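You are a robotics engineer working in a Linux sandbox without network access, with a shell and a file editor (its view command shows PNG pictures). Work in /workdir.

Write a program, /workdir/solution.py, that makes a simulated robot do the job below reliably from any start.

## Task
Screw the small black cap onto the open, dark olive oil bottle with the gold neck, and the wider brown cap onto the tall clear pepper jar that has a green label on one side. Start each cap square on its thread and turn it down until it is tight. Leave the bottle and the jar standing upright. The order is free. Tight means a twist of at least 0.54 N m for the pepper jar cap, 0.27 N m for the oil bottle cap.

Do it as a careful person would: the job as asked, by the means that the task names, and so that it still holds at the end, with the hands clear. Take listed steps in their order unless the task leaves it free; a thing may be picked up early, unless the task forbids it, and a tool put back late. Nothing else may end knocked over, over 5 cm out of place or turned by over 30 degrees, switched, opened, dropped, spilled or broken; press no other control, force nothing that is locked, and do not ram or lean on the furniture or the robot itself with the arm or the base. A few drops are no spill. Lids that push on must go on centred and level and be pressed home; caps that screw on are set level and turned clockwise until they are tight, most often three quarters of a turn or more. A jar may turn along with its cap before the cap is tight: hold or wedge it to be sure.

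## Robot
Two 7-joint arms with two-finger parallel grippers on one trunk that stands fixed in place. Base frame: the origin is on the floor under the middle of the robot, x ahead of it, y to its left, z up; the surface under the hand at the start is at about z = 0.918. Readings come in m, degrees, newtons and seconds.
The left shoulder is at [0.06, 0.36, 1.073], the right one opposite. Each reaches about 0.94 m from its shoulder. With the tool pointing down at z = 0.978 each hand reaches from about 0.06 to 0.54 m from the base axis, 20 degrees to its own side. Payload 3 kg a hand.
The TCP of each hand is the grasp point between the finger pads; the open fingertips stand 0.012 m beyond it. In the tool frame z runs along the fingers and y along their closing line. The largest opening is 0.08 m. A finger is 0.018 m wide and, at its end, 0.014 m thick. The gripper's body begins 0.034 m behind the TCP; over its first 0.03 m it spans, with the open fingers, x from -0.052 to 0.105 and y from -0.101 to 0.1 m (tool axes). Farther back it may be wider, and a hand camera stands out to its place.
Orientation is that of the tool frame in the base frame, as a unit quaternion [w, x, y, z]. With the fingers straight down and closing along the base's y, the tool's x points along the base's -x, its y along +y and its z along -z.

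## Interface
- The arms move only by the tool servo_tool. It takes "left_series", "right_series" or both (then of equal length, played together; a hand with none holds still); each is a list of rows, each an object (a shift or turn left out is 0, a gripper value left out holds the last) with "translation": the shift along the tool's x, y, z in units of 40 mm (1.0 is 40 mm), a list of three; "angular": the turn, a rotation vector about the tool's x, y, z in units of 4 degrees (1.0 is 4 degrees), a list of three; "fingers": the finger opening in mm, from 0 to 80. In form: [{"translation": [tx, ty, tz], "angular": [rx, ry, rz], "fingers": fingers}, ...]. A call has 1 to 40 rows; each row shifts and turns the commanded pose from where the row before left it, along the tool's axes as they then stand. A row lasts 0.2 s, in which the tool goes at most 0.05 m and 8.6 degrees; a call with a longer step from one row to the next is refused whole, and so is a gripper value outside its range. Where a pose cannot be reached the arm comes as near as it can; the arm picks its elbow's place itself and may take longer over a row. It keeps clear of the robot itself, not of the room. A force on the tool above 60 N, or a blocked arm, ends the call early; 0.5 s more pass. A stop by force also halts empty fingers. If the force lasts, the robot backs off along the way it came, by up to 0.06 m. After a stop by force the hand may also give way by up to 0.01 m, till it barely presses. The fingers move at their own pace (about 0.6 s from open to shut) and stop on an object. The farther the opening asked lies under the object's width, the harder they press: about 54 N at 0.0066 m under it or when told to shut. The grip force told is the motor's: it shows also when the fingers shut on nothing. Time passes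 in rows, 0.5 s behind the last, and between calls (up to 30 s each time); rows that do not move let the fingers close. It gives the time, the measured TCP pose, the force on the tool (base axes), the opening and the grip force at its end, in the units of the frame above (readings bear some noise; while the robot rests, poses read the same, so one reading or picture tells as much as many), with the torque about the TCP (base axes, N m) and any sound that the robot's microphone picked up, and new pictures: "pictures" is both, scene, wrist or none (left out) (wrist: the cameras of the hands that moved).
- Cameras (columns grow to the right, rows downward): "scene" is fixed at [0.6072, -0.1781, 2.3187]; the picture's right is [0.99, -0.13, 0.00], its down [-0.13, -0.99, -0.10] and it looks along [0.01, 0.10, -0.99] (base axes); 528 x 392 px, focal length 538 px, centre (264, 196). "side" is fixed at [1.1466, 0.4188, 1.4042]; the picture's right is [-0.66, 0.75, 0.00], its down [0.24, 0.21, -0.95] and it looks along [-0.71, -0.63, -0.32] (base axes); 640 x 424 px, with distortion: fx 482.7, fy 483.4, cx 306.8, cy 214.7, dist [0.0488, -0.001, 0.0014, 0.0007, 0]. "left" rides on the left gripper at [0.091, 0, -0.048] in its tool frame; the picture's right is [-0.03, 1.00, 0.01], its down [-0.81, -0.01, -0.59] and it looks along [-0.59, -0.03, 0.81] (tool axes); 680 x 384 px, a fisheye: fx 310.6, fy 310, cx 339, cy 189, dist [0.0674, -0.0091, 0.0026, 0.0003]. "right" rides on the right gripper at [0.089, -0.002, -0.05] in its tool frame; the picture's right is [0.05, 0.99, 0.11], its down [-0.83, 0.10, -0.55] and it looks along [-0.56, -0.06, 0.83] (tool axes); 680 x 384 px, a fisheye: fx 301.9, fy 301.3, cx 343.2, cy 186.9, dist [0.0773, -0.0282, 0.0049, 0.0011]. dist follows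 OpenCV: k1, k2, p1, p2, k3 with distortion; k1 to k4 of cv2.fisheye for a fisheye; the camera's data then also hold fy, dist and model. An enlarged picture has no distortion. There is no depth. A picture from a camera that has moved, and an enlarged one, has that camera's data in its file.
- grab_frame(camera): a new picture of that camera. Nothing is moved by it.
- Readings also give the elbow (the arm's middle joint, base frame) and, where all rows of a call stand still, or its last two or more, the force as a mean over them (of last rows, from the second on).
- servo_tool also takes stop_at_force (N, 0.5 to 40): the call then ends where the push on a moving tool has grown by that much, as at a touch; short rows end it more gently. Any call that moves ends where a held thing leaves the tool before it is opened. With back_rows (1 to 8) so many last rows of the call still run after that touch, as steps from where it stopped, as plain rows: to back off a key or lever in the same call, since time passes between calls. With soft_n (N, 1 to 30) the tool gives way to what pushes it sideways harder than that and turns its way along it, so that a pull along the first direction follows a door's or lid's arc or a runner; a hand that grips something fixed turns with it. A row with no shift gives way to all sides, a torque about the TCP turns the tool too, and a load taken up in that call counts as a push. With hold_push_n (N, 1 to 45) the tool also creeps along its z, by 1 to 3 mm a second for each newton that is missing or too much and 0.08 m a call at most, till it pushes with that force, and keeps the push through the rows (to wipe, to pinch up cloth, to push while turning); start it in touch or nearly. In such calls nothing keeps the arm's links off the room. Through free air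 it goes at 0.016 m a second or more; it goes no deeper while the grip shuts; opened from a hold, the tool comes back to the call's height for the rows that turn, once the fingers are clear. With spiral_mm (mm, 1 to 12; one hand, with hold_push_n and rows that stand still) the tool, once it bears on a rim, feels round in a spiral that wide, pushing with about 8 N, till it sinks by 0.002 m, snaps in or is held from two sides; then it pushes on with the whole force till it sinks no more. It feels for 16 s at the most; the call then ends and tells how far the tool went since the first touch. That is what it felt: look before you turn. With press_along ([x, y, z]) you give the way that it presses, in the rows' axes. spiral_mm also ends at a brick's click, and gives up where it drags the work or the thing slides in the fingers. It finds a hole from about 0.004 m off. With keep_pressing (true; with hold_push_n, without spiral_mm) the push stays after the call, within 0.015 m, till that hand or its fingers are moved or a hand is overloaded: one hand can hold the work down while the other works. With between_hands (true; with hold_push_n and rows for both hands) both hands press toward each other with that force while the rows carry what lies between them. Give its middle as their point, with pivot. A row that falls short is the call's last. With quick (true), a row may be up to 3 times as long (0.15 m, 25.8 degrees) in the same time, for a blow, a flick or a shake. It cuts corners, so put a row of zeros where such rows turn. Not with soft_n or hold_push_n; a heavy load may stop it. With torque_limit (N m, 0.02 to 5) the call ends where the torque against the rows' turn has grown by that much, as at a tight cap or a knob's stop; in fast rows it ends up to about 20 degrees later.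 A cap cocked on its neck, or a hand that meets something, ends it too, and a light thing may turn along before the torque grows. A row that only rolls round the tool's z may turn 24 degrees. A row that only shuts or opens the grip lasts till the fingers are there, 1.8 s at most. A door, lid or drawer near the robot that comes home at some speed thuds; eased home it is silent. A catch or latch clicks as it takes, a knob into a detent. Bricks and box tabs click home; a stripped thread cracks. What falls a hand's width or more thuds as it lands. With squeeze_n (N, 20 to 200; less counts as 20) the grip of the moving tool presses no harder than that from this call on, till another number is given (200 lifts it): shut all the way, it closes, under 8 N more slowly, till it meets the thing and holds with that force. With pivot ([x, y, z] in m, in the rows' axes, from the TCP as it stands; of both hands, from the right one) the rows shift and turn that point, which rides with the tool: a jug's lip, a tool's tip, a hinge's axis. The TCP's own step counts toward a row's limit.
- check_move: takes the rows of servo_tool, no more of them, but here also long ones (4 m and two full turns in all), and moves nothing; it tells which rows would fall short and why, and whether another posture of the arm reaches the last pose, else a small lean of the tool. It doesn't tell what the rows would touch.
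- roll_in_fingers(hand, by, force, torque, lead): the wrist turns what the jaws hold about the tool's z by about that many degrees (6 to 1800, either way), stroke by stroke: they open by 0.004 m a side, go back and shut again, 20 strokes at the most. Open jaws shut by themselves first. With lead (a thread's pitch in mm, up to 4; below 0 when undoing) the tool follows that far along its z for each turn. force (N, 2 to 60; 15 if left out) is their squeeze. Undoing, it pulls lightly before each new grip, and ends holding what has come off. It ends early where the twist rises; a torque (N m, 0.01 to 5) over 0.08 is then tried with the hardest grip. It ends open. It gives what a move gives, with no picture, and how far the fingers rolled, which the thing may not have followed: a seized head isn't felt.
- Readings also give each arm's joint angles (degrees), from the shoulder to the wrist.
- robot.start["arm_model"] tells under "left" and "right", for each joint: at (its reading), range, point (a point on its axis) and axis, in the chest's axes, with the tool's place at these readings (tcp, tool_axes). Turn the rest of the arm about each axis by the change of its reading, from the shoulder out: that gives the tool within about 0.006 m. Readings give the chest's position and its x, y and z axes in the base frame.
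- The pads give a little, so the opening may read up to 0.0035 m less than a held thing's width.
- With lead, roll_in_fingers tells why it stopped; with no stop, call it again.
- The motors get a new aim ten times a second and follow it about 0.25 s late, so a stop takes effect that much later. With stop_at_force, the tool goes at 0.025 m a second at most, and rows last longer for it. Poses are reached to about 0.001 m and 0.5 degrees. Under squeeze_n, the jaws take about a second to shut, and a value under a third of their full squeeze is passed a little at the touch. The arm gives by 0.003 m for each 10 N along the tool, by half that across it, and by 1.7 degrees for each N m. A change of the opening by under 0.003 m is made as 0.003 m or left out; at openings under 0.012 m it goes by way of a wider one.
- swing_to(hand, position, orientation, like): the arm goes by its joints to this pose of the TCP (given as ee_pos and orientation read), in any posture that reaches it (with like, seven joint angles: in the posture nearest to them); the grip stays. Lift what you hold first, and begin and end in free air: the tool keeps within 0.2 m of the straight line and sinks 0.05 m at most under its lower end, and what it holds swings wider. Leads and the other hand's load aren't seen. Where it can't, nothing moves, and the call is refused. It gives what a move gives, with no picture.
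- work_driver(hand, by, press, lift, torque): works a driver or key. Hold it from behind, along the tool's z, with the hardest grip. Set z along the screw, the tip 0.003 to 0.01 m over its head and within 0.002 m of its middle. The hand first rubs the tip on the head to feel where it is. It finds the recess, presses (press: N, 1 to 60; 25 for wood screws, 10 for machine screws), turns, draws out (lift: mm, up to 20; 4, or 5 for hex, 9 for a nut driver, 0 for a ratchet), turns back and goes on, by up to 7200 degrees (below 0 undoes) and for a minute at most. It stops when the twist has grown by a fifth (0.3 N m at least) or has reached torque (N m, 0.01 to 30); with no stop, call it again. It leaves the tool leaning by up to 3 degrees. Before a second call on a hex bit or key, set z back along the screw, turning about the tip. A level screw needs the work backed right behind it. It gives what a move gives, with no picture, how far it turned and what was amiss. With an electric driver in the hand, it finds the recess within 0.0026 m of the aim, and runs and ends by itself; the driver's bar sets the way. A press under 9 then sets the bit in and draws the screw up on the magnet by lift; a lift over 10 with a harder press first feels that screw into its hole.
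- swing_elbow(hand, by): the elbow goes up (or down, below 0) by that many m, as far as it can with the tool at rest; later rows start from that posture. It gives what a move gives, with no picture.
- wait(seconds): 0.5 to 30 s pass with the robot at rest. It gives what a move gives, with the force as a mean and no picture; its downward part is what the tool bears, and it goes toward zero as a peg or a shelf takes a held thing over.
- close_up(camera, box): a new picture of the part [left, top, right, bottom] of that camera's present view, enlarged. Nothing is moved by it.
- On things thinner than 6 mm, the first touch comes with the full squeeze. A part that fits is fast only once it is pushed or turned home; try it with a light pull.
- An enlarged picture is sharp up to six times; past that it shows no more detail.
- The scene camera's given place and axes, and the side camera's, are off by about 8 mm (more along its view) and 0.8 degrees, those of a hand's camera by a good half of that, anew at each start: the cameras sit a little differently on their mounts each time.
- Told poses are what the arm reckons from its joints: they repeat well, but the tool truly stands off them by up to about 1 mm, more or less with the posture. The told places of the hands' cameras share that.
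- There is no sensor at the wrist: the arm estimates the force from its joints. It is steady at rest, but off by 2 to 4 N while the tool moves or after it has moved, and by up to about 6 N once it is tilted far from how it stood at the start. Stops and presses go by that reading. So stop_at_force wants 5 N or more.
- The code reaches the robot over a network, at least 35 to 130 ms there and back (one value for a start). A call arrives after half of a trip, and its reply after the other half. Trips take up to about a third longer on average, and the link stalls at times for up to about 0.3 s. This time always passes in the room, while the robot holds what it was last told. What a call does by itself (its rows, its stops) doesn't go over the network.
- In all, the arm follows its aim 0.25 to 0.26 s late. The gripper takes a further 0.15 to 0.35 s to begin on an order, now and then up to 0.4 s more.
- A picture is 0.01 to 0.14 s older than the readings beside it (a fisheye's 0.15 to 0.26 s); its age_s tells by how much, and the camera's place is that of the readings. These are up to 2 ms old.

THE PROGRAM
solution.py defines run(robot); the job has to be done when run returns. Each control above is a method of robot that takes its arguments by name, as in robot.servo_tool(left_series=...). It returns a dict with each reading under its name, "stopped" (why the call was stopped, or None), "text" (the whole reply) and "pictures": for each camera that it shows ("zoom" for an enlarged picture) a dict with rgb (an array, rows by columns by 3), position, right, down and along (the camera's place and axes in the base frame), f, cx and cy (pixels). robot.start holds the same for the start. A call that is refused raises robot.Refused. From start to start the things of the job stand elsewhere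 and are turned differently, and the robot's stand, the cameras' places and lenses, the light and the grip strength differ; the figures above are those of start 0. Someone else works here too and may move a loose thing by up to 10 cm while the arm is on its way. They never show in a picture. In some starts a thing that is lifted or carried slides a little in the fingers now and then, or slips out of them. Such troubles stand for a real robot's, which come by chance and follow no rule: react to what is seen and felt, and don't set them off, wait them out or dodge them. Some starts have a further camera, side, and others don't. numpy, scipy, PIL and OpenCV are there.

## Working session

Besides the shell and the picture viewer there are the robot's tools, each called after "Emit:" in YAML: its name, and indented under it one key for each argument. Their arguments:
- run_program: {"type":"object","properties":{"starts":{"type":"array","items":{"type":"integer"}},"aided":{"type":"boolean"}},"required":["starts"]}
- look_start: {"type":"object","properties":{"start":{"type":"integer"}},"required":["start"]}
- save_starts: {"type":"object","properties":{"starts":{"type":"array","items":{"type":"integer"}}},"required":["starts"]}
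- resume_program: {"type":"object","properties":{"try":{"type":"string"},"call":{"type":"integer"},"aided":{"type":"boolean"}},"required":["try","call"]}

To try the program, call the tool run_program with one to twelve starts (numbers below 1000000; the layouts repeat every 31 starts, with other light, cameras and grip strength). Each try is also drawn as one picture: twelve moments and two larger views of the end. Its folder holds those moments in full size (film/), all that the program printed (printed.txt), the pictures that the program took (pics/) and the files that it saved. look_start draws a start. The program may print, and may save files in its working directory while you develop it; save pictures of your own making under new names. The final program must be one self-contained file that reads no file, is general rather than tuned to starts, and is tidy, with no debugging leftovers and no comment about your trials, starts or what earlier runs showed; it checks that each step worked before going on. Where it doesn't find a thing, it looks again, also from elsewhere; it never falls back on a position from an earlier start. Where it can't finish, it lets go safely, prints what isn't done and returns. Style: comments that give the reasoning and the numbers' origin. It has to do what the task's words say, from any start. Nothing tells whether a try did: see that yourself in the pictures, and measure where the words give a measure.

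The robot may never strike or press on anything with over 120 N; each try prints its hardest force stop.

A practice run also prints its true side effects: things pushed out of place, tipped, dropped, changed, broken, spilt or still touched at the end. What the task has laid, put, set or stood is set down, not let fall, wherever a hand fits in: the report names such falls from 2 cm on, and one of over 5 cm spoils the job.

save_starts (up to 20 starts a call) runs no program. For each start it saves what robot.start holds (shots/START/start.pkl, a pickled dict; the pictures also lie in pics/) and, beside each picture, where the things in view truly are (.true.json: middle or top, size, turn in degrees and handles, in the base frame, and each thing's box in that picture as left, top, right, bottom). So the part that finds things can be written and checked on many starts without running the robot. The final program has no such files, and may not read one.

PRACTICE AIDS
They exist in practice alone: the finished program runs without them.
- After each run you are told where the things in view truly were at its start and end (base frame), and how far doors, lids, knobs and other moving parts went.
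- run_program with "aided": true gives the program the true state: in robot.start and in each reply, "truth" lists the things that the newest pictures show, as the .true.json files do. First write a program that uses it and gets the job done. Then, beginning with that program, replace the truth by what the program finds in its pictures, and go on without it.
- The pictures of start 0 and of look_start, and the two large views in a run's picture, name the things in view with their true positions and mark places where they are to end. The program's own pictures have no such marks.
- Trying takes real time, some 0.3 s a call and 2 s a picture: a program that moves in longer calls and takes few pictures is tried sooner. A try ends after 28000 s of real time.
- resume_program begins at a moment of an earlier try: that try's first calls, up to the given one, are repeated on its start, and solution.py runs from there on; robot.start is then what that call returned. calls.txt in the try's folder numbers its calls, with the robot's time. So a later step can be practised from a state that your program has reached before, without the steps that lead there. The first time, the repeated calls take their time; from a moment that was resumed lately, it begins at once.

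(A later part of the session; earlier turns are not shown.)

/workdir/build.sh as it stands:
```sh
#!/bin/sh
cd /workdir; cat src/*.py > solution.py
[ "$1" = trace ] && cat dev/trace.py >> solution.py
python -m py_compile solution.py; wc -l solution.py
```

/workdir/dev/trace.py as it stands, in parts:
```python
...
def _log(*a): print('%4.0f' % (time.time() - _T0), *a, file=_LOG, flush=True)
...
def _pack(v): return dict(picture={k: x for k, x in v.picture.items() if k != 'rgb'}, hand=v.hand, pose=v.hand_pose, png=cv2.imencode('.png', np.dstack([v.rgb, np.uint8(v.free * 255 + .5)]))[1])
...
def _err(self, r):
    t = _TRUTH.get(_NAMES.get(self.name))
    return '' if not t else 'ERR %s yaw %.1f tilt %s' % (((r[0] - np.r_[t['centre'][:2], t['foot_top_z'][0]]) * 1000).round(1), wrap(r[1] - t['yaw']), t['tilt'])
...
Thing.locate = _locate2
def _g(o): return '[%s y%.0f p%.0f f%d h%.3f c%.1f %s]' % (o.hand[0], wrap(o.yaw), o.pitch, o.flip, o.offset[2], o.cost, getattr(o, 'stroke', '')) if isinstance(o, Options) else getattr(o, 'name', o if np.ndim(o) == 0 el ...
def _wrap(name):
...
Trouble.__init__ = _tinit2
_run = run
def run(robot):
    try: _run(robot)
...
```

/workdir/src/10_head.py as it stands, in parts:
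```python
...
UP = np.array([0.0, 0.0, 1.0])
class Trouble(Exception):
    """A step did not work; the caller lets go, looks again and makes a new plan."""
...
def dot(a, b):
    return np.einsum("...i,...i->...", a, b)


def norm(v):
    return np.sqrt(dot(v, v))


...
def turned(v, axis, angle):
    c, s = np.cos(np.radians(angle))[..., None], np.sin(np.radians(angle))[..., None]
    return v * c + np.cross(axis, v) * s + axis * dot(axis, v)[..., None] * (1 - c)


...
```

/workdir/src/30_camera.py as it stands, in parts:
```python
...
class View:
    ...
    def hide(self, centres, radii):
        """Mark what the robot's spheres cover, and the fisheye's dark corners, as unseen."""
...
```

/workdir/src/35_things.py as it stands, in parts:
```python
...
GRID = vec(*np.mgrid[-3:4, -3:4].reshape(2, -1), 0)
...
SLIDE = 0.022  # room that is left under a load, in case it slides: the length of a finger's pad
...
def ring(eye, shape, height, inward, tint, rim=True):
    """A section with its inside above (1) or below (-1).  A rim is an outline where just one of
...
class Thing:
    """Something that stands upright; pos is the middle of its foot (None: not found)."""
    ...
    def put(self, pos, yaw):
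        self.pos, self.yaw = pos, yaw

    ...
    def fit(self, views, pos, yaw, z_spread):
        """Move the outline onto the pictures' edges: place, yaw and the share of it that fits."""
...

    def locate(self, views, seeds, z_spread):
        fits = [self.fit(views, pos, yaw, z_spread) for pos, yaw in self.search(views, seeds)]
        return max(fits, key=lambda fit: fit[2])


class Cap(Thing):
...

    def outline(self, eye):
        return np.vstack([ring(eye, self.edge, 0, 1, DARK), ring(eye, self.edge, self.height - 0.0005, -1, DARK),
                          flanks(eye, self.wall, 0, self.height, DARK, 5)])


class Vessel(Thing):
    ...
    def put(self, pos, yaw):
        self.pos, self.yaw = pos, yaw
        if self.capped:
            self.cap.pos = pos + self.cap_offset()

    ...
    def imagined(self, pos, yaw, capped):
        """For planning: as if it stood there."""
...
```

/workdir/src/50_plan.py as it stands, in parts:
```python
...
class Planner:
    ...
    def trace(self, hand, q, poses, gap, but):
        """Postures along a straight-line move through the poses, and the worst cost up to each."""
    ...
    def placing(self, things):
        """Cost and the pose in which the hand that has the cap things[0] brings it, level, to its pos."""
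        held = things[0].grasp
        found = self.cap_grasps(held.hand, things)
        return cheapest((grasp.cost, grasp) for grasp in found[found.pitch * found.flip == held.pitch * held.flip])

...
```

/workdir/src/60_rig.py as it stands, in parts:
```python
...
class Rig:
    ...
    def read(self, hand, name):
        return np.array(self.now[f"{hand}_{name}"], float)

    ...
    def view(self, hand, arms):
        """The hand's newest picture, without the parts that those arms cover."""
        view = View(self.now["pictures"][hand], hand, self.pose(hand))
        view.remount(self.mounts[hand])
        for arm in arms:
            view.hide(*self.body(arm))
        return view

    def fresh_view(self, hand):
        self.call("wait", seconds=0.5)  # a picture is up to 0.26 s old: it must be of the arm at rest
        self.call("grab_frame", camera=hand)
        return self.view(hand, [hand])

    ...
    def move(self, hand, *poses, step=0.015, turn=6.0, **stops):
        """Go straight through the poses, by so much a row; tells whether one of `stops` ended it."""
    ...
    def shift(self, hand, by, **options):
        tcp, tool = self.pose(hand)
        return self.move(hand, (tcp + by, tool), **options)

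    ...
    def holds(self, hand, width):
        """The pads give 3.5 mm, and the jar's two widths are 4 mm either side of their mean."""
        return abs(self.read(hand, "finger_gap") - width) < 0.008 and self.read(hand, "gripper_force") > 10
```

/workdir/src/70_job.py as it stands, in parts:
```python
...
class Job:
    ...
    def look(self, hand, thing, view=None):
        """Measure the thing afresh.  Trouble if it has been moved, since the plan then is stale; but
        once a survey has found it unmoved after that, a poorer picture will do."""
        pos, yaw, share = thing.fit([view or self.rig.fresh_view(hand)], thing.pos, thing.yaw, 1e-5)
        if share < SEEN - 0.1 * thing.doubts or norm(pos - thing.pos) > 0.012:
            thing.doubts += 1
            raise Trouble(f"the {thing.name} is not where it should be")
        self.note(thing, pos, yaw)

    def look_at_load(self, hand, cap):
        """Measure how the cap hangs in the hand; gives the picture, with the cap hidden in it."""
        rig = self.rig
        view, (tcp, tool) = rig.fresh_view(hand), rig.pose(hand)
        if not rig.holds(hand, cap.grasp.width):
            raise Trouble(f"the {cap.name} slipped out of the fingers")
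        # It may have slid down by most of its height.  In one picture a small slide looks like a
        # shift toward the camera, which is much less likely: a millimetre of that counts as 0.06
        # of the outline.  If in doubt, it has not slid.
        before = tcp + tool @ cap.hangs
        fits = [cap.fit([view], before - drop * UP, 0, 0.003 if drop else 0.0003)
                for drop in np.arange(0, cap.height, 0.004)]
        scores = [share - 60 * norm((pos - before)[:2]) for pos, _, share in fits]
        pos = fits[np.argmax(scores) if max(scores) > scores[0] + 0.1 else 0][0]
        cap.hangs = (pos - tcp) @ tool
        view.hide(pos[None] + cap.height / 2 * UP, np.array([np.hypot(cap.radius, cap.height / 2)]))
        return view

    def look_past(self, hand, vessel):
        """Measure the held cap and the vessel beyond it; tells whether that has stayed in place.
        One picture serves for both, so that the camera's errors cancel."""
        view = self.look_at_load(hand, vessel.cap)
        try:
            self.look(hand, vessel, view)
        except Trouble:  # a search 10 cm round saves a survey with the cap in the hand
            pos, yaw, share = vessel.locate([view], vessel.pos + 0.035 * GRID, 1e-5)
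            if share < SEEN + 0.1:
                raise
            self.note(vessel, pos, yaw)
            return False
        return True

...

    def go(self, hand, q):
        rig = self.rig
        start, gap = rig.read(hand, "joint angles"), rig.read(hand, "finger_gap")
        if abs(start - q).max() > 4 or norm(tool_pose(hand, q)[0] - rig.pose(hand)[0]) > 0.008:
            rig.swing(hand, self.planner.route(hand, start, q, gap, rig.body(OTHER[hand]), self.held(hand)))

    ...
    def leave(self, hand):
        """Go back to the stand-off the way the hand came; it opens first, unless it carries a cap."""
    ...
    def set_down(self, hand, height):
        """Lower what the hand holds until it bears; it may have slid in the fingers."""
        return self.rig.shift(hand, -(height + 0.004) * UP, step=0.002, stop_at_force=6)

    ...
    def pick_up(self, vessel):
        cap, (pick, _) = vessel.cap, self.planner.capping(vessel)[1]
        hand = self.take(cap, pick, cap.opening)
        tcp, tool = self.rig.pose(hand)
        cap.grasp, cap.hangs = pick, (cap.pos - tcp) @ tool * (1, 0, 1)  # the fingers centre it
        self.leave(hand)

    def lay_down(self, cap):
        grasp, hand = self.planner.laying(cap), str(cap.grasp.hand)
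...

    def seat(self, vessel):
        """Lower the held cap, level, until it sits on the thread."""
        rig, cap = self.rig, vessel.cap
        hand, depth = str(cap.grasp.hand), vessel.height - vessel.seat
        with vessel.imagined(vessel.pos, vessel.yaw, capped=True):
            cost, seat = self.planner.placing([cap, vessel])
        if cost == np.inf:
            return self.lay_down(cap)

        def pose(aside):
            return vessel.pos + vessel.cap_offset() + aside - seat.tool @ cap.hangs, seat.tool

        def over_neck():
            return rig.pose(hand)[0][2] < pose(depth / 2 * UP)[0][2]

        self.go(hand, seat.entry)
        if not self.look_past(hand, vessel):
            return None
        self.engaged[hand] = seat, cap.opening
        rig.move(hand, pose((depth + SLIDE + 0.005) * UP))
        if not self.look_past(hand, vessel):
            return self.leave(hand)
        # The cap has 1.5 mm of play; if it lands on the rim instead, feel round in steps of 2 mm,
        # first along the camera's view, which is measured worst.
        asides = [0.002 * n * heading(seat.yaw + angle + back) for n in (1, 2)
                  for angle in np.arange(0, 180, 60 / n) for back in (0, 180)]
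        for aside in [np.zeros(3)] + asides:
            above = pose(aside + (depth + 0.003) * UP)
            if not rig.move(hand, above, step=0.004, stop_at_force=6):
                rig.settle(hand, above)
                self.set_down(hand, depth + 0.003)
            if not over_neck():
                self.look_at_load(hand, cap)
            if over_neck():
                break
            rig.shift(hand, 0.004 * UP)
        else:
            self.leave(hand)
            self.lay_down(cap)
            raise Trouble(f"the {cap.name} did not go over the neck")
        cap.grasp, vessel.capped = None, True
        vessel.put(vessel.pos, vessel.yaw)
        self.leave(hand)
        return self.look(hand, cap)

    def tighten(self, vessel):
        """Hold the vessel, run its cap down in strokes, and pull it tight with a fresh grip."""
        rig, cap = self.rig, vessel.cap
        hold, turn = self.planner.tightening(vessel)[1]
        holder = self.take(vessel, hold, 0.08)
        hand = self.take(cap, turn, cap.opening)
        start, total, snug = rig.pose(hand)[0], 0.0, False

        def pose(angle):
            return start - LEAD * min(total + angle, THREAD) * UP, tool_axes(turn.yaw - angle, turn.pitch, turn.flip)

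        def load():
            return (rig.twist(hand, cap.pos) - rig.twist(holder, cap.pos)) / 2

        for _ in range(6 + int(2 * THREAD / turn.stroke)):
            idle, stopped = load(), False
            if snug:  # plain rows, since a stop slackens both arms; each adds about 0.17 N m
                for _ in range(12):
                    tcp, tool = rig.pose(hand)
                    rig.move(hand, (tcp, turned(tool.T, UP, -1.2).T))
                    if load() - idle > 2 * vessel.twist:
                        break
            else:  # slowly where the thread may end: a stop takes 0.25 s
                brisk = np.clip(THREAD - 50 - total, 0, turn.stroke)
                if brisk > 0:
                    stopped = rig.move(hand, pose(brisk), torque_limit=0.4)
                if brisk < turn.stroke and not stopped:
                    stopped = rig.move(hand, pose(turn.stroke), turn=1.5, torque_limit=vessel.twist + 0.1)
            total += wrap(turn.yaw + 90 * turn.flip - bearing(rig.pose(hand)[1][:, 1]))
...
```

```bash
cd /workdir && export OMP_NUM_THREADS=1 OPENBLAS_NUM_THREADS=1 && python - <<'E'
p='src/35_things.py'; s=open(p).read()
s=s.replace('''    def locate(self, views, seeds, z_spread):''','''    def risen(self, view, pos, rises):
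        """Its place, if it is either still at pos or higher by one of `rises`.  In one picture a
        small rise looks like a shift to the side, which is much less likely: a millimetre of that
        counts as 0.06 of the outline.  If in doubt, it has stayed."""
        fits = [self.fit([view], pos + rise * UP, self.yaw, 0.002 if rise else 0.0003) for rise in (0, *rises)]
        scores = [share - 60 * norm((place - pos)[:2]) for place, _, share in fits]
        return fits[np.argmax(scores) if max(scores) > scores[0] + 0.1 else 0][0]

    def locate(self, views, seeds, z_spread):''')
open(p,'w').write(s)
p='src/70_job.py'; s=open(p).read()
a=s.index('    def look_at_load('); b=s.index('        try:\n            self.look(hand, vessel, view)')
s=s[:a]+'''    def look_past(self, hand, vessel):
        """Measure how the cap hangs in the hand, for it may have slid, and the vessel beyond it;
        tells whether that has stayed.  One picture for both, so that the camera's errors cancel."""
        rig, cap = self.rig, vessel.cap
        view, (tcp, tool) = rig.fresh_view(hand), rig.pose(hand)
        self.check_load(cap)
        pos = cap.risen(view, tcp + tool @ cap.hangs, -np.arange(0.004, cap.height, 0.004))
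        cap.hangs = (pos - tcp) @ tool
        view.hide(*cap.sphere(pos))
'''+s[b:]
s=s.replace('''    def go(self, hand, q):''','''    def check_load(self, cap):
        if not self.rig.holds(cap.grasp.hand, cap.grasp.width):
            raise Trouble(f"the {cap.name} slipped out of the fingers")

    def go(self, hand, q):''')
s=s.replace("thing.fit([view or self.rig.fresh_view(hand)], thing.pos, thing.yaw, 1e-5)","thing.fit([view or self.rig.fresh_view(hand)], thing.pos, thing.yaw, 0.001)")
s=s.replace('''(1, 0, 1)  # the fingers centre it
''','''(1, 0, 1)  # the fingers centre it
        if abs(cap.pos[2] - vessel.pos[2]) < 0.004:  # seen from so near, it gives the counter's height best
            vessel.pos = np.r_[vessel.pos[:2], cap.pos[2]]
''')
a=s.index('    def seat('); b=s.index('    def tighten(')
s=s[:a]+'''    def seat(self, vessel):
        """Bring the held cap, level, over the vessel and leave it sitting on the thread."""
        cap, hand = vessel.cap, str(vessel.cap.grasp.hand)
        with vessel.imagined(vessel.pos, vessel.yaw, capped=True):
            cost, seat = self.planner.placing([cap, vessel])
        if cost == np.inf:
            self.lay_down(cap)
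            return

        def pose(offset):
            """Of the hand, with the cap's lower edge that far from the middle of the vessel's rim."""
            return vessel.pos + vessel.height * UP + offset - seat.tool @ cap.hangs, seat.tool

        self.go(hand, seat.entry)
        if not self.look_past(hand, vessel):
            return
        self.engaged[hand] = seat, cap.opening
        self.rig.move(hand, pose((SLIDE + 0.005) * UP))
        if not self.look_past(hand, vessel):
            self.leave(hand)
            return
        if not self.feel_for_neck(hand, vessel, pose, seat.yaw):
            self.leave(hand)
            self.lay_down(cap)
            raise Trouble(f"the {cap.name} did not go over the neck")
        cap.grasp, vessel.capped = None, True
        vessel.put(vessel.pos, vessel.yaw)
        self.leave(hand)
        self.look(hand, cap)

    def feel_for_neck(self, hand, vessel, pose, yaw):
        """Lower the cap until it bears; tells whether that is on the thread.  It has 1.5 mm of play,
        so where it lands on the rim it is lifted and tried at the next likely spot."""
        rig, cap, depth = self.rig, vessel.cap, vessel.height - vessel.seat
        spots = turned(GRID * (0.0015, 0.001, 0), UP, yaw)  # the aim is worst along the camera's view
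        odds = np.exp(-dot(GRID, GRID) / 2)
        for _ in range(8):
            # Short legs downward take up the joints' backlash and correct for it.
            for air in (0.008, 0.005, 0.002, -depth - 0.004):
                if rig.move(hand, pose(spots[odds.argmax()] + air * UP), step=0.003, stop_at_force=6):
                    break
            self.check_load(cap)
            reached = rig.pose(hand)[0] - pose(0)[0]
            if reached[2] < -depth / 2:
                return True
            odds[norm((spots - reached)[:, :2]) < 0.0012] /= 20
            odds[odds.argmax()] /= 1.5
            # A cap that has slid on the way down may be on the thread all the same, and then the
            # vessel comes up with it.
            rig.shift(hand, 0.008 * UP)
            view, (tcp, tool) = rig.fresh_view(hand), rig.pose(hand)
            view.hide(*cap.sphere(tcp + tool @ cap.hangs - depth * UP))
            if (vessel.risen(view, vessel.pos, [0.007]) - vessel.pos)[2] > 0.004:
                self.set_down(hand, 0.008)
                return True
        return False

'''+s[b:]
s=s.replace('''each adds about 0.17 N m
                for _ in range(12):''','''each adds 0.1 to 0.3 N m
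                for _ in range(24):''').replace("turned(tool.T, UP, -1.2)","turned(tool.T, UP, -0.7)").replace("load() - idle > 2 * vessel.twist","load() - idle > vessel.twist + 0.3")
open(p,'w').write(s)
p='src/35_things.py'; s=open(p).read()
s=s.replace('''    def outline(self, eye):
        return np.vstack([ring(eye, self.edge''','''    def sphere(self, pos):
        return pos[None] + self.height / 2 * UP, np.array([np.hypot(self.radius, self.height / 2)])

    def outline(self, eye):
        return np.vstack([ring(eye, self.edge''')
open(p,'w').write(s)
p='dev/trace.py'; s=open(p).read()
s=s.replace('''def _g(o):''','''_risen = Thing.risen
def _risen2(self, view, pos, rises):
    _depth[0] += 1; r = _risen(self, view, pos, rises); sh = self.fit([view], r, self.yaw, .0003)[2]; _depth[0] -= 1
    _log('fit risen', self.name, r, 'moved', ((r - pos) * 1000).round(1), 'share %.2f' % sh, _err(self, (r, self.yaw)))
    _FITS.append(dict(name=self.name, view=_pack(view), mount=_RIG[0].mounts[view.hand], pos=pos, yaw=self.yaw, out=(r, self.yaw, sh), truth=dict(_TRUTH), n=_N[0], pose=_RIG[0].pose(view.hand), gap=_RIG[0].read(view.hand, 'finger_gap')))
    return r
Thing.risen = _risen2
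def _g(o):''')
s=s.replace('''_run = run
''','''_print = print
def print(*a, **k):
    if 'file' not in k: _log('>>', *a)
    if 'file' in k or not str(a[0]).startswith('stroke'): _print(*a, **k)
_run = run
''')
open(p,'w').write(s)
E
python - <<'E'
p='/workdir/src/70_job.py'; s=open(p).read()
s=s.replace('''            # Short legs downward''','''            aim = odds.argmax()
            # Short legs downward''').replace("pose(spots[odds.argmax()] + air * UP)","pose(spots[aim] + air * UP)").replace("odds[odds.argmax()] /= 1.5","odds[aim] /= 2")
open(p,'w').write(s)
E
./build.sh trace
```

```text
1662 solution.py
```

Emit:
run_program:
  starts: [9,1,3,4,5,7,8,10,12,13,14,15]
  aided: true

```text
start 9: the program ran to its end; ended at 629 s after 354 calls; force stops 0; side effects: none; picture: runs/025_start9/film.png
truly, at the start (base frame, m): olive oil bottle middle [0.494, -0.048, 1.036], turned 112.0 degrees; pepper jar middle [0.575, -0.154, 1.013], turned 46.0 degrees; vinegar bottle cap middle [0.514, -0.312, 1.176], turned -164.0 degrees; paper bag middle [0.525, -0.307, 1.048]; vinegar bottle middle [0.514, -0.312, 1.049], turned -164.0 degrees; paper towel roll middle [0.473, -0.54, 1.089], turned 180.0 degrees; salt jar clasp middle [0.687, 0.392, 1.001], turned to 0.0 degrees (shut 0.0, open 100.0); salt jar lid middle [0.724, 0.372, 0.995], turned to -0.0 degrees (shut 0.0, open 125.0); paper towel stand middle [0.473, -0.539, 1.097], turned -150.0 degrees; oil bottle cap middle [0.618, 0.016, 0.924], turned -132.0 degrees; salt jar middle [0.725, 0.371, 0.952], turned -118.0 degrees; squash end middle [0.816, -0.256, 0.965], turned -174.0 degrees; pepper jar cap middle [0.698, -0.023, 0.927], turned -153.0 degrees
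truly, at the end (base frame, m): olive oil bottle middle [0.491, -0.049, 1.036], turned 111.0 degrees; pepper jar middle [0.577, -0.155, 1.013], turned 47.0 degrees; vinegar bottle cap middle [0.514, -0.312, 1.176], turned -164.0 degrees; paper towel roll middle [0.473, -0.54, 1.089], turned 180.0 degrees; paper bag middle [0.525, -0.307, 1.048]; vinegar bottle middle [0.514, -0.312, 1.049], turned -164.0 degrees
truly, parts that move: salt jar clasp turns from 0 (shut) to 100 (open) degrees: 0 at the start, 0 to 0 on the way, 0 at the end; salt jar lid turns from 0 (shut) to 125 (open) degrees: -0 at the start, -0 to -0 on the way, -0 at the end
Looking again, since the black cap did not go over the neck.
The black cap is tight on the oil bottle: 0.66 N m after 275 degrees.
The brown cap is tight on the pepper jar: 0.90 N m after 274 degrees.
calls 354 real 1041

start 1: the program ran to its end; ended at 318 s after 190 calls; force stops 0; side effects: none; picture: runs/025_start1/film.png
truly, at the start (base frame, m): olive oil bottle middle [0.433, 0.085, 1.026], turned 43.0 degrees; pepper jar middle [0.676, -0.071, 1.003], turned 0.0 degrees; vinegar bottle cap middle [0.553, -0.223, 1.165], turned -156.0 degrees; paper bag middle [0.564, -0.216, 1.037]; vinegar bottle middle [0.553, -0.222, 1.038], turned -156.0 degrees; salt jar clasp middle [0.648, 0.445, 0.99], turned to 0.0 degrees (shut 0.0, open 100.0); oil bottle cap middle [0.616, 0.168, 0.914], turned -102.0 degrees; salt jar lid middle [0.69, 0.455, 0.984], turned to -0.0 degrees (shut 0.0, open 125.0)
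truly, at the end (base frame, m): olive oil bottle middle [0.434, 0.086, 1.026], turned 43.0 degrees; pepper jar middle [0.675, -0.071, 1.003], turned -1.0 degrees; vinegar bottle cap middle [0.553, -0.223, 1.165], turned -156.0 degrees; paper towel roll middle [0.457, -0.506, 1.073], turned -60.0 degrees; oil bottle cap middle [0.434, 0.086, 1.141], turned 17.0 degrees
truly, parts that move: salt jar clasp turns from 0 (shut) to 100 (open) degrees: 0 at the start, 0 to 0 on the way, 0 at the end; salt jar lid turns from 0 (shut) to 125 (open) degrees: -0 at the start, -0 to -0 on the way, -0 at the end; food cupboard right door turns from 0 (shut) to 105 (open) degrees: 0 at the start, 0 to 0 on the way, 0 at the end
The black cap is tight on the oil bottle: 0.75 N m after 269 degrees.
The brown cap is tight on the pepper jar: 1.28 N m after 272 degrees.
calls 190 real 598

start 3: the program ran to its end; ended at 804 s after 312 calls; force stops 0; side effects: none; picture: runs/025_start3/film.png
truly, at the start (base frame, m): olive oil bottle middle [0.386, -0.099, 1.026], turned -124.0 degrees; pepper jar middle [0.519, -0.039, 1.003], turned 14.0 degrees; vinegar bottle cap middle [0.47, -0.312, 1.166], turned -153.0 degrees; paper bag middle [0.481, -0.305, 1.038]; vinegar bottle middle [0.47, -0.312, 1.039], turned -153.0 degrees; paper towel roll middle [0.401, -0.527, 1.085], turned -123.0 degrees; salt jar clasp middle [0.557, 0.385, 0.991], turned to 0.0 degrees (shut 0.0, open 100.0); salt jar lid middle [0.596, 0.368, 0.985], turned to -0.0 degrees (shut 0.0, open 125.0); oil bottle cap middle [0.564, 0.1, 0.914], turned -86.0 degrees; squash end middle [0.756, -0.198, 0.955], turned -163.0 degrees
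truly, at the end (base frame, m): olive oil bottle middle [0.386, -0.099, 1.026], turned -124.0 degrees; pepper jar middle [0.52, -0.038, 1.003], turned 12.0 degrees; vinegar bottle cap middle [0.47, -0.312, 1.166], turned -153.0 degrees; paper towel roll middle [0.401, -0.527, 1.085], turned -123.0 degrees; oil bottle cap middle [0.386, -0.099, 1.145], turned -25.0 degrees; paper bag middle [0.481, -0.305, 1.038]; vinegar bottle middle [0.47, -0.312, 1.039], turned -153.0 degrees
truly, parts that move: salt jar clasp turns from 0 (shut) to 100 (open) degrees: 0 at the start, 0 to 0 on the way, 0 at the end; salt jar lid turns from 0 (shut) to 125 (open) degrees: -0 at the start, -0 to -0 on the way, -0 at the end
Looking again, since swing_to was refused: it found no way there; nothing moved.
Looking again, since swing_to was refused: it found no way there; nothing moved.
Looking again, since swing_to was refused: it found no way there; nothing moved.
Looking again, since swing_to was refused: it found no way there; nothing moved.
The brown cap is tight on the pepper jar: 0.94 N m after 272 degrees.
Not done: the black cap is not tight on the oil bottle
calls 308 real 1152

start 4: the program ran to its end; ended at 633 s after 296 calls; force stops 0; side effects: none; picture: runs/025_start4/film.png
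truly, at the start (base frame, m): olive oil bottle middle [0.96, 0.197, 1.045], turned 11.0 degrees; pepper jar middle [0.737, 0.361, 1.022], turned -131.0 degrees; squash half middle [0.411, 0.186, 1.005], turned 55.0 degrees; squash half middle [0.546, 0.218, 0.997], turned 61.0 degrees; squash end middle [0.549, 0.324, 0.974], turned 51.0 degrees; ice cream scoop middle [0.451, 0.062, 0.979], turned 37.0 degrees
truly, at the end (base frame, m): olive oil bottle middle [0.949, 0.182, 1.045], turned 8.0 degrees; pepper jar middle [0.73, 0.373, 1.022], turned -131.0 degrees; glass lid middle [0.469, -0.329, 1.025], turned -143.0 degrees
truly, parts that move: salt jar lid turns from 0 (shut) to 125 (open) degrees: -0 at the start, -0 to -0 on the way, -0 at the end; salt jar clasp turns from 0 (shut) to 100 (open) degrees: 0 at the start, 0 to 0 on the way, 0 at the end
Looking again, since no clear way for the left arm.
Looking again, since servo_tool was refused: row 1 steps farther than a row can; nothing moved.
The black cap is tight on the oil bottle: 0.69 N m after 271 degrees.
The brown cap is tight on the pepper jar: 0.95 N m after 272 degrees.
calls 295 real 1060

start 5: the program ran to its end; ended at 575 s after 286 calls; force stops 0; side effects: none; picture: runs/025_start5/film.png
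truly, at the start (base frame, m): olive oil bottle middle [0.367, -0.061, 1.028], turned 81.0 degrees; pepper jar middle [0.719, -0.171, 1.005], turned -169.0 degrees; vinegar bottle cap middle [0.53, -0.311, 1.167], turned -166.0 degrees; paper bag middle [0.542, -0.306, 1.039]; vinegar bottle middle [0.53, -0.311, 1.04], turned -166.0 degrees; paper towel roll middle [0.474, -0.576, 1.079], turned -88.0 degrees; paper towel stand middle [0.473, -0.575, 1.078], turned -58.0 degrees; squash end middle [0.834, -0.262, 0.957], turned -176.0 degrees
truly, at the end (base frame, m): olive oil bottle middle [0.369, -0.06, 1.028], turned 80.0 degrees; pepper jar middle [0.72, -0.17, 1.005], turned -170.0 degrees; vinegar bottle cap middle [0.53, -0.311, 1.167], turned -166.0 degrees; paper towel roll middle [0.474, -0.576, 1.079], turned -88.0 degrees; paper bag middle [0.542, -0.306, 1.039]
truly, parts that move: salt jar clasp turns from 0 (shut) to 100 (open) degrees: 0 at the start, 0 to 0 on the way, 0 at the end; salt jar lid turns from 0 (shut) to 125 (open) degrees: -0 at the start, -0 to -0 on the way, -0 at the end
Looking again, since the left arm was stopped: stopped in row 8 (left hand): the held thing left the tool; the commanded pose is now the measured one.
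Looking again, since the left arm was stopped: stopped in row 5 (left hand): the held thing left the tool; the commanded pose is now the measured one.
The black cap is tight on the oil bottle: 0.74 N m after 277 degrees.
Looking again, since the right arm was stopped: stopped (right hand): the held thing left the tool; the commanded pose is now the measured one.
The brown cap is tight on the pepper jar: 0.76 N m after 273 degrees.
calls 286 real 908

start 7: the program ran to its end; ended at 675 s after 307 calls; force stops 0; side effects: none; picture: runs/025_start7/film.png
truly, at the start (base frame, m): olive oil bottle middle [0.944, 0.227, 1.034], turned 149.0 degrees; pepper jar middle [0.644, 0.594, 1.011], turned -82.0 degrees; squash end middle [0.499, 0.391, 0.963], turned 54.0 degrees; squash half middle [0.502, 0.285, 0.986], turned 64.0 degrees; squash half middle [0.369, 0.245, 0.989], turned 58.0 degrees; squash end middle [0.564, 0.376, 0.962], turned 16.0 degrees; ice cream scoop middle [0.416, 0.123, 0.967], turned 40.0 degrees; glass lid middle [0.458, -0.301, 1.02], turned -174.0 degrees; carving board middle [0.442, 0.184, 0.932], turned 100.0 degrees
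truly, at the end (base frame, m): olive oil bottle middle [0.945, 0.229, 1.034], turned 148.0 degrees; pepper jar middle [0.639, 0.573, 1.011], turned -82.0 degrees; glass lid middle [0.458, -0.301, 1.02], turned -174.0 degrees
truly, parts that move: salt jar lid turns from 0 (shut) to 125 (open) degrees: -0 at the start, -0 to -0 on the way, -0 at the end; salt jar clasp turns from 0 (shut) to 100 (open) degrees: 0 at the start, 0 to 0 on the way, 0 at the end; mixer speed dial turns from 0 (shut) to 120 (open) degrees: 0 at the start, 0 to 0 on the way, 0 at the end
The black cap is tight on the oil bottle: 0.58 N m after 269 degrees.
Looking again, since the brown cap is not where it should be.
The brown cap is tight on the pepper jar: 0.95 N m after 272 degrees.
Looking again, since the left arm was stopped: stopped in row 10 (left hand): the held thing left the tool; the commanded pose is now the measured one.
calls 307 real 1110

start 8: the program ran to its end; ended at 473 s after 261 calls; force stops 0; side effects: none; picture: runs/025_start8/film.png
truly, at the start (base frame, m): olive oil bottle middle [0.692, 0.548, 1.031], turned -20.0 degrees; pepper jar middle [0.808, 0.311, 1.008], turned 36.0 degrees; glass lid middle [0.445, -0.212, 1.013], turned -166.0 degrees; ice cream scoop middle [0.399, 0.188, 0.965], turned 37.0 degrees; salt jar lid middle [0.723, -0.145, 0.989], turned to -0.0 degrees (shut 0.0, open 125.0); casserole dish middle [0.445, -0.212, 0.948], turned -166.0 degrees; squash half middle [0.36, 0.313, 0.986], turned 54.0 degrees; squash end middle [0.498, 0.45, 0.96], turned 50.0 degrees; squash half middle [0.495, 0.344, 0.983], turned 60.0 degrees; salt jar clasp middle [0.752, -0.177, 0.995], turned to 0.0 degrees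 (shut 0.0, open 100.0); carving board middle [0.429, 0.247, 0.929], turned 97.0 degrees
truly, at the end (base frame, m): olive oil bottle middle [0.676, 0.555, 1.031], turned -20.0 degrees; pepper jar middle [0.808, 0.311, 1.008], turned 37.0 degrees; oil bottle cap middle [0.676, 0.555, 1.146], turned 127.0 degrees
truly, parts that move: salt jar lid turns from 0 (shut) to 125 (open) degrees: -0 at the start, -0 to -0 on the way, -0 at the end; salt jar clasp turns from 0 (shut) to 100 (open) degrees: 0 at the start, 0 to 0 on the way, 0 at the end
The black cap is tight on the oil bottle: 0.96 N m after 271 degrees.
The brown cap is tight on the pepper jar: 0.96 N m after 272 degrees.
calls 261 real 868

start 10: the program ran to its end; ended at 808 s after 424 calls; force stops 0; side effects: none; picture: runs/025_start10/film.png
truly, at the start (base frame, m): olive oil bottle middle [0.916, 0.109, 1.031], turned -40.0 degrees; pepper jar middle [0.826, 0.23, 1.008], turned -146.0 degrees
truly, at the end (base frame, m): olive oil bottle middle [0.908, 0.124, 1.031], turned -42.0 degrees; pepper jar middle [0.826, 0.23, 1.008], turned -146.0 degrees
truly, parts that move: salt jar clasp turns from 0 (shut) to 100 (open) degrees: 0 at the start, 0 to 0 on the way, 0 at the end; salt jar lid turns from 0 (shut) to 125 (open) degrees: -0 at the start, -0 to -0 on the way, -0 at the end
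The brown cap is tight on the pepper jar: 0.98 N m after 274 degrees.
Looking again, since no way to get both hands to the oil bottle.
Looking again, since no way to get both hands to the oil bottle.
Looking again, since the black cap did not go over the neck.
The black cap is tight on the oil bottle: 0.75 N m after 275 degrees.
calls 424 real 1273

start 12: the program ran to its end; ended at 615 s after 372 calls; force stops 0; side effects: none; picture: runs/025_start12/film.png
truly, at the start (base frame, m): olive oil bottle middle [0.835, 0.192, 1.036], turned 105.0 degrees; pepper jar middle [0.734, 0.198, 1.013], turned 143.0 degrees; squash half middle [0.396, 0.167, 0.993], turned 51.0 degrees; squash half middle [0.533, 0.191, 0.987], turned 57.0 degrees; squash end middle [0.542, 0.297, 0.965], turned 47.0 degrees; ice cream scoop middle [0.428, 0.041, 0.97], turned 33.0 degrees; glass lid middle [0.462, -0.373, 1.018], turned -145.0 degrees; squash end middle [0.605, 0.274, 0.964], turned 9.0 degrees
truly, at the end (base frame, m): olive oil bottle middle [0.836, 0.194, 1.036], turned 98.0 degrees; pepper jar middle [0.732, 0.196, 1.013], turned 142.0 degrees; glass lid middle [0.462, -0.373, 1.018], turned -145.0 degrees
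truly, parts that move: salt jar clasp turns from 0 (shut) to 100 (open) degrees: 0 at the start, 0 to 0 on the way, 0 at the end; salt jar lid turns from 0 (shut) to 125 (open) degrees: -0 at the start, -0 to -0 on the way, -0 at the end
The brown cap is tight on the pepper jar: 0.98 N m after 271 degrees.
Looking again, since the black cap did not go over the neck.
The black cap is tight on the oil bottle: 0.71 N m after 282 degrees.
calls 372 real 1017

start 13: the program ran to its end; ended at 307 s after 177 calls; force stops 0; side effects: none; picture: runs/025_start13/film.png
truly, at the start (base frame, m): olive oil bottle middle [0.493, -0.042, 1.027], turned -114.0 degrees; pepper jar middle [0.62, -0.121, 1.004], turned 61.0 degrees; vinegar bottle cap middle [0.594, -0.313, 1.166], turned -160.0 degrees; paper bag middle [0.605, -0.307, 1.038]; vinegar bottle middle [0.594, -0.312, 1.039], turned -160.0 degrees; paper towel roll middle [0.562, -0.518, 1.077], turned -163.0 degrees
truly, at the end (base frame, m): olive oil bottle middle [0.495, -0.039, 1.027], turned -116.0 degrees; pepper jar middle [0.619, -0.12, 1.004], turned 59.0 degrees; vinegar bottle cap middle [0.594, -0.313, 1.166], turned -160.0 degrees; paper towel roll middle [0.562, -0.518, 1.077], turned -163.0 degrees
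truly, parts that move: salt jar clasp turns from 0 (shut) to 100 (open) degrees: 0 at the start, 0 to 0 on the way, 0 at the end; salt jar lid turns from 0 (shut) to 125 (open) degrees: -0 at the start, -0 to -0 on the way, -0 at the end
The black cap is tight on the oil bottle: 0.90 N m after 277 degrees.
The brown cap is tight on the pepper jar: 1.03 N m after 273 degrees.
calls 177 real 592

start 14: the program did not end by itself; ended at 37 s after 14 calls; force stops 0; side effects: none; picture: runs/025_start14/film.png
truly, at the start (base frame, m): olive oil bottle middle [0.882, 0.143, 1.028], turned 12.0 degrees; pepper jar middle [0.746, 0.445, 1.005], turned -88.0 degrees; squash half middle [0.533, 0.209, 0.98], turned 57.0 degrees; squash half middle [0.396, 0.186, 0.985], turned 51.0 degrees; squash end middle [0.543, 0.315, 0.958], turned 47.0 degrees; squash end middle [0.605, 0.292, 0.956], turned 9.0 degrees; salt jar lid middle [0.665, -0.253, 0.987], turned to -0.0 degrees (shut 0.0, open 125.0); salt jar clasp middle [0.703, -0.233, 0.993], turned to 0.0 degrees (shut 0.0, open 100.0); carving board middle [0.461, 0.117, 0.927], turned 93.0 degrees; glass lid middle [0.403, -0.363, 1.018], turned -174.0 degrees; ice cream scoop middle [0.427, 0.06, 0.962], turned 33.0 degrees; salt jar middle [0.665, -0.254, 0.943], turned 119.0 degrees
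truly, at the end (base frame, m): olive oil bottle middle [0.882, 0.143, 1.028], turned 12.0 degrees; pepper jar middle [0.746, 0.445, 1.005], turned -88.0 degrees
truly, parts that move: salt jar lid turns from 0 (shut) to 125 (open) degrees: -0 at the start, -0 to -0 on the way, -0 at the end; salt jar clasp turns from 0 (shut) to 100 (open) degrees: 0 at the start, 0 to 0 on the way, 0 at the end

start 15: the program ran to its end; ended at 458 s after 246 calls; force stops 0; side effects: none; picture: runs/025_start15/film.png
truly, at the start (base frame, m): olive oil bottle middle [0.47, 0.003, 1.043], turned 20.0 degrees; pepper jar middle [0.581, -0.041, 1.02], turned -132.0 degrees; vinegar bottle cap middle [0.548, -0.354, 1.182], turned -160.0 degrees; paper bag middle [0.56, -0.348, 1.054]; vinegar bottle middle [0.548, -0.353, 1.056], turned -160.0 degrees; salt jar clasp middle [0.653, 0.295, 1.008], turned to 0.0 degrees (shut 0.0, open 100.0); salt jar lid middle [0.693, 0.281, 1.002], turned to -0.0 degrees (shut 0.0, open 125.0); salt jar middle [0.693, 0.281, 0.958], turned -109.0 degrees; paper towel roll middle [0.491, -0.644, 1.099], turned -79.0 degrees
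truly, at the end (base frame, m): olive oil bottle middle [0.47, 0.006, 1.043], turned 17.0 degrees; pepper jar middle [0.582, -0.041, 1.02], turned -133.0 degrees; vinegar bottle cap middle [0.548, -0.354, 1.182], turned -160.0 degrees; paper towel roll middle [0.491, -0.644, 1.099], turned -79.0 degrees; paper bag middle [0.56, -0.348, 1.054]; vinegar bottle middle [0.548, -0.353, 1.056], turned -160.0 degrees
truly, parts that move: salt jar clasp turns from 0 (shut) to 100 (open) degrees: 0 at the start, 0 to 0 on the way, 0 at the end; salt jar lid turns from 0 (shut) to 125 (open) degrees: -0 at the start, -0 to -0 on the way, -0 at the end
The black cap is tight on the oil bottle: 0.67 N m after 274 degrees.
Looking again, since the brown cap is not where it should be.
The brown cap is tight on the pepper jar: 0.78 N m after 272 degrees.
calls 246 real 769
```

```bash
cd /workdir; tail -5 runs/025_start14/log.txt | cut -c1-200; cat runs/025_start14/printed.txt; ls runs/025_start14; echo; sed 's/oF \[[^]]*\]//' runs/025_start3/log.txt | grep -B6 -m1 '!!' | cut -c1-170;  echo; sed 's/oF \[[^]]*\]//' runs/025_start4/log.txt | grep -B5 -A3 '!!' | cut -c1-170 | head -50
```

```text
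  66 fit finger pads 10 [ 0.0011  0.0016 -0.0021] moved [ 1.1  1.6 -2.1] yaw 0.0 share 0.96 
  66 fit finger pads 10 [-0.0004  0.0001 -0.0013] moved [-0.4  0.1 -1.3] yaw 0.0 share 0.98 
  67 fit finger pads 10 [ 0.      0.     -0.0001] moved [ 0.   0.  -0.1] yaw 0.0 share 0.96 
  67 fit finger pads 10 [ 0. -0. -0.] moved [ 0. -0. -0.] yaw 0.0 share 0.98 
  68 mounts {'left': array([-0.0025,  0.0004,  0.0046,  0.0004,  0.0014, -0.0026]), 'right': array([ 0.0009, -0.0033,  0.0043, -0.0062, -0.0026, -0.0023])}
calls.txt
film
film.png
log.txt
pics
printed.txt
solution.py
survey14.pkl

 211   #45 t106 swing l 0  [0.4723 0.0581 1.2693] yaw 61.0 F [0.3, -0.2, 3.8] Tz 0.05  oTz 0.01 gap 0.0542 0.1 dq 2   
 212   #46 t108 swing l 0  [0.4626 0.2394 1.3616] yaw 77.2 F [-1.7, 0.6, 1.1] Tz -0.01  oTz -0.07 gap 0.0542 0.1 dq 1   
 214   #47 t109 swing l 0  [0.3637 0.4139 1.4309] yaw 90.2 F [1.7, 1.4, 1.4] Tz 0.18  oTz -0.07 gap 0.0542 0.0 dq 0   
 215   #48 t110 servo r 1  [ 0.3638 -0.4138  1.4311] yaw 90.0 F [-0.4, -1.0, 1.4] Tz -0.06  oTz 0.11 gap 0.08 0.0    
 216   #49 t112 swing r 0  [ 0.3606 -0.2143  1.3923] yaw 68.7 F [-0.6, -1.3, 1.6] Tz 0.22  oTz 0.07 gap 0.08 0.1 dq 1   
 217   #50 t114 swing r 0  [ 0.3505 -0.0672  1.2537] yaw 46.1 F [-0.5, -0.4, 1.8] Tz 0.22  oTz 0.07 gap 0.08 0.0 dq 1   
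 218 !! TROUBLE swing_to was refused: it found no way there; nothing moved

 257   #34 t106 servo l 15 {'stop_at_force': 6} [ 0.6502 -0.2502  1.1318] yaw -110.6 F [-1.3, -2.1, -3.9] Tz 0.12  oTz -0.08 gap 0.0251 57.2   stopped in row 15 (left han
 260   #35 t108 servo l 1  [ 0.6501 -0.2503  1.1323] yaw -110.7 F [-0.3, -2.4, -1.4] Tz 0.05  oTz -0.09 gap 0.0798 0.1    
 262   #36 t110 servo l 8  [ 0.5784 -0.223   1.1526] yaw -110.7 F [0.5, -3.5, 0.0] Tz 0.32  oTz -0.03 gap 0.0798 0.0    
 264 fit oil bottle 1 [ 0.6514 -0.2499  0.9236] moved [1.4 0.1 0.6] yaw -35.8 share 0.73 ERR [ 0.4  0.1 -0.4] yaw -10.8 tilt 0
 264 == TAKE black cap [r y30 p70 f-1 h0.017 c1.1 ] 0.054400000000000004
 274 !! TROUBLE no clear way for the left arm
 274 >> Looking again, since no clear way for the left arm.
 274 == WITHDRAW
 284 !! TROUBLE no clear way for the left arm
 284 == SURVEY [ 0.52  0.2   1.48 15.   60.  ]
 301   #39 t132 servo l 9  [ 0.5271 -0.2226  1.3996] yaw -110.6 F [-0.8, -2.6, -0.5] Tz 0.26  oTz -0.06 gap 0.0798 0.1    
 302   #40 t133 servo l 1  [ 0.5267 -0.2232  1.3992] yaw -110.7 F [-0.7, -2.3, -0.2] Tz 0.26  oTz -0.06 gap 0.0798 0.1    
 303   #41 t134 servo r 2  [ 0.3141 -0.414   1.3991] yaw 89.8 F [2.9, 1.4, 1.4] Tz 0.08  oTz 0.36 gap 0.08 0.2    
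 303   #42 t135 servo r 1  [ 0.3141 -0.4139  1.3998] yaw 89.8 F [1.6, 0.8, 1.8] Tz -0.06  oTz 0.31 gap 0.08 0.0    
 305 !! TROUBLE servo_tool was refused: row 1 steps farther than a row can; nothing moved
 305 >> Looking again, since servo_tool was refused: row 1 steps farther than a row can; nothing moved.
 305 == WITHDRAW
 313   #43 t140 swing l 0  [0.6663 0.0416 1.3936] yaw -60.0 F [-1.6, -3.2, -1.1] Tz 0.23  oTz -0.21 gap 0.0798 0.1 dq 1   
```

```bash
cd /workdir && export OMP_NUM_THREADS=1 OPENBLAS_NUM_THREADS=1 && cat > dev/pecks.py <<'E'
# every touch at seating: where the cap truly was against the vessel afterwards
import sys,glob,pickle,re,numpy as np
NAMES = {'oil bottle': ('olive oil bottle','oil bottle cap'), 'pepper jar': ('pepper jar','pepper jar cap')}
for run in sorted(r.split('/')[-2] for a in sys.argv[1:] for r in glob.glob(f'/workdir/runs/{a}*/fits.pkl')):
    F=pickle.load(open(f'/workdir/runs/{run}/fits.pkl','rb')); txt=run; last=0
    for f in F:
        if f['name'] in NAMES and f['gap']<.07 and all(n in f['truth'] for n in NAMES[f['name']]):
            v,c=(f['truth'][n] for n in NAMES[f['name']]); air=c['foot_top_z'][0]-v['foot_top_z'][1]
            if -.005<air<.04:
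                a=np.array(v['centre'][:2])-f['view']['picture']['position'][:2]; a/=np.linalg.norm(a); d=(np.array(c['centre'])-v['centre'])[:2]*1000
                txt+=(' | '+f['name'][:3] if air>.018 else '')+' (%.1f %.1f%s)'%(d@a,d@[-a[1],a[0]],' t%d'%c['tilt'] if c['tilt'] else '')
    print(txt)
E
python dev/pecks.py 025; python dev/t24.py 025 | awk 'NR%2==1 || /mean/' | cut -c1-110
```

```text
025_start1 | oil (-0.3 -1.0) | pep (-1.0 0.3 t1)
025_start10 | pep (-0.0 -1.0) | oil (0.0 -1.0) (0.0 0.0 t1) (1.0 0.0) (-0.1 2.0 t1) (1.9 2.1 t1) (-2.0 1.0 t1) (-0.0 1.0) (2.0 0.0) (-0.0 -1.0) | oil (2.2 -0.5) (0.2 -1.0) (-1.0 -0.3 t1)
025_start12 | pep (-2.0 0.3) | oil (1.0 -0.2) (1.0 -0.2) (0.3 2.0 t1) (-1.0 0.2 t1) (-2.2 -0.6 t1) (3.1 0.5 t1) (0.8 -1.2 t1) (-3.0 0.5 t1) (2.3 1.7) | oil (1.2 0.8 t1)
025_start13 | oil (0.7 0.7) | pep (0.0 0.0 t1)
025_start15 | oil (0.8 0.6) (1.4 -0.3) | pep (-0.5 -0.9)
025_start3 | oil (0.0 0.0) | pep (-0.1 -2.0)
025_start4 | oil (1.0 0.0 t1) | pep (-2.2 -0.1 t1)
025_start5 | oil (0.2 -1.0) | pep (-1.0 0.0)
025_start7 | oil (1.2 0.8) | pep (3.6 -2.0)
025_start8 | oil (-0.4 1.3) | pep (-2.0 0.9)
025_start9 | oil (0.8 0.6) (0.8 0.7) (2.8 -0.2) (-1.4 0.1) (0.8 0.7) (1.2 -1.6) (-2.1 0.9) (-1.3 2.9) (-1.8 -2.6) | oil (-0.5 0.9) | pep (-0.0 -1.0)
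black cap
   025_start1 38 35 cap [-0.8 -0.5  0.3] vessel [-0.7 -1.1 -0. ] rel [-0.1  0.6] 0.77 0.70
   025_start10 200 50 cap [-1.   1.2  0.4] vessel [-0.9  0.2  1.2] rel [-0.1  1.1] 0.67 0.73
   025_start10 306 14 cap [-0.  -0.1 -0.1] vessel [ 0.4 -0.9 -0.7] rel [-0.4  0.8] 0.45 0.85
   025_start12 183 44 cap [-1.  -0.7  1.2] vessel [-0.  -0.2  1. ] rel [-1.  -0.5] 0.65 0.64
   025_start12 287 44 cap [-0.4 -0.9  1.4] vessel [ 0.4 -0.2  0.7] rel [-0.8 -0.7] 0.62 0.67
   025_start13 35 27 cap [-0.4 -0.4  0.8] vessel [ 0.6 -0.3 -0.3] rel [-1.  -0.1] 0.84 0.67
   025_start15 39 26 cap [-0.8  0.1  0.2] vessel [ 0.1  0.5 -0.7] rel [-0.9 -0.3] 0.85 0.72
   025_start3 36 37 cap [-0.4  0.4  0.3] vessel [-0.6  0.3  0.1] rel [0.2 0.1] 0.75 0.71
   025_start4 83 53 cap [-1.5 -0.4  1.5] vessel [-0.7 -0.4  2.2] rel [-0.8 -0.1] 0.67 0.73
   025_start5 96 32 cap [-1.3 -0.3  1. ] vessel [-0.8 -0.3  1.1] rel [-0.5 -0. ] 0.79 0.72
   025_start7 55 37 cap [-0.1 -0.5 -0.1] vessel [ 0.6  0.1 -0.3] rel [-0.7 -0.7] 0.76 0.76
   025_start8 54 33 cap [-0.5 -0.4  0. ] vessel [-0.5  0.5  0.2] rel [ 0.  -0.9] 0.75 0.74
   025_start9 59 67 cap [-0.5 -0.4  1.3] vessel [ 0.1  0.7 -2. ] rel [-0.6 -1. ] 0.60 0.65
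   025_start9 159 31 cap [-0.1 -0.4  0.7] vessel [-0.3 -0.1  0.2] rel [ 0.2 -0.3] 0.71 0.78
  mean [-0.4197 -0.0937  0.2573] sd [0.4362 0.546  0.7737]
brown cap
   025_start1 110 27 cap [-0.8 -0.9  1.8] vessel [-1.7 -0.5  0.9] rel [ 0.9 -0.4] 0.86 0.87
   025_start10 58 59 cap [-0.6  0.4 -0.1] vessel [-0.6 -0.8 -0.5] rel [-0.   1.2] 0.79 0.70
   025_start12 37 35 cap [1.  0.8 0.5] vessel [-0.3  0.7  0.6] rel [1.2 0. ] 0.50 0.80
   025_start13 110 27 cap [-0.2 -0.4  1.6] vessel [ 0.1 -0.4  0.8] rel [-0.3 -0.1] 0.64 0.80
   025_start15 124 62 cap [ 0.2 -0.4  0. ] vessel [ 0.  -0.6 -0.7] rel [0.1 0.2] 0.68 0.67
   025_start3 177 37 cap [-0.   0.2  0. ] vessel [-0.6  0.3 -0.1] rel [ 0.6 -0.1] 0.73 0.66
   025_start4 182 25 cap [ 0.4 -0.3 -0.1] vessel [-0.8 -0.1 -0.4] rel [ 1.3 -0.2] 0.78 0.89
   025_start5 214 36 cap [-0.   0.4 -0. ] vessel [-0.2 -0.2  0.3] rel [0.2 0.6] 0.83 0.83
   025_start7 153 46 cap [-1.6 -0.6  0.3] vessel [-0.6 -0.6 -1.1] rel [-1. -0.] 0.47 0.66
   025_start8 152 25 cap [ 0.4 -0.2  0. ] vessel [-0.3  0.7 -0. ] rel [ 0.7 -0.8] 0.65 0.68
   025_start9 256 14 cap [-0.5 -0.3  0.4] vessel [ 0.1 -0.9 -0.2] rel [-0.6  0.7] 0.75 0.77
  mean [0.1204 0.2256 0.4072] sd [0.7793 0.7306 0.4646]
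```

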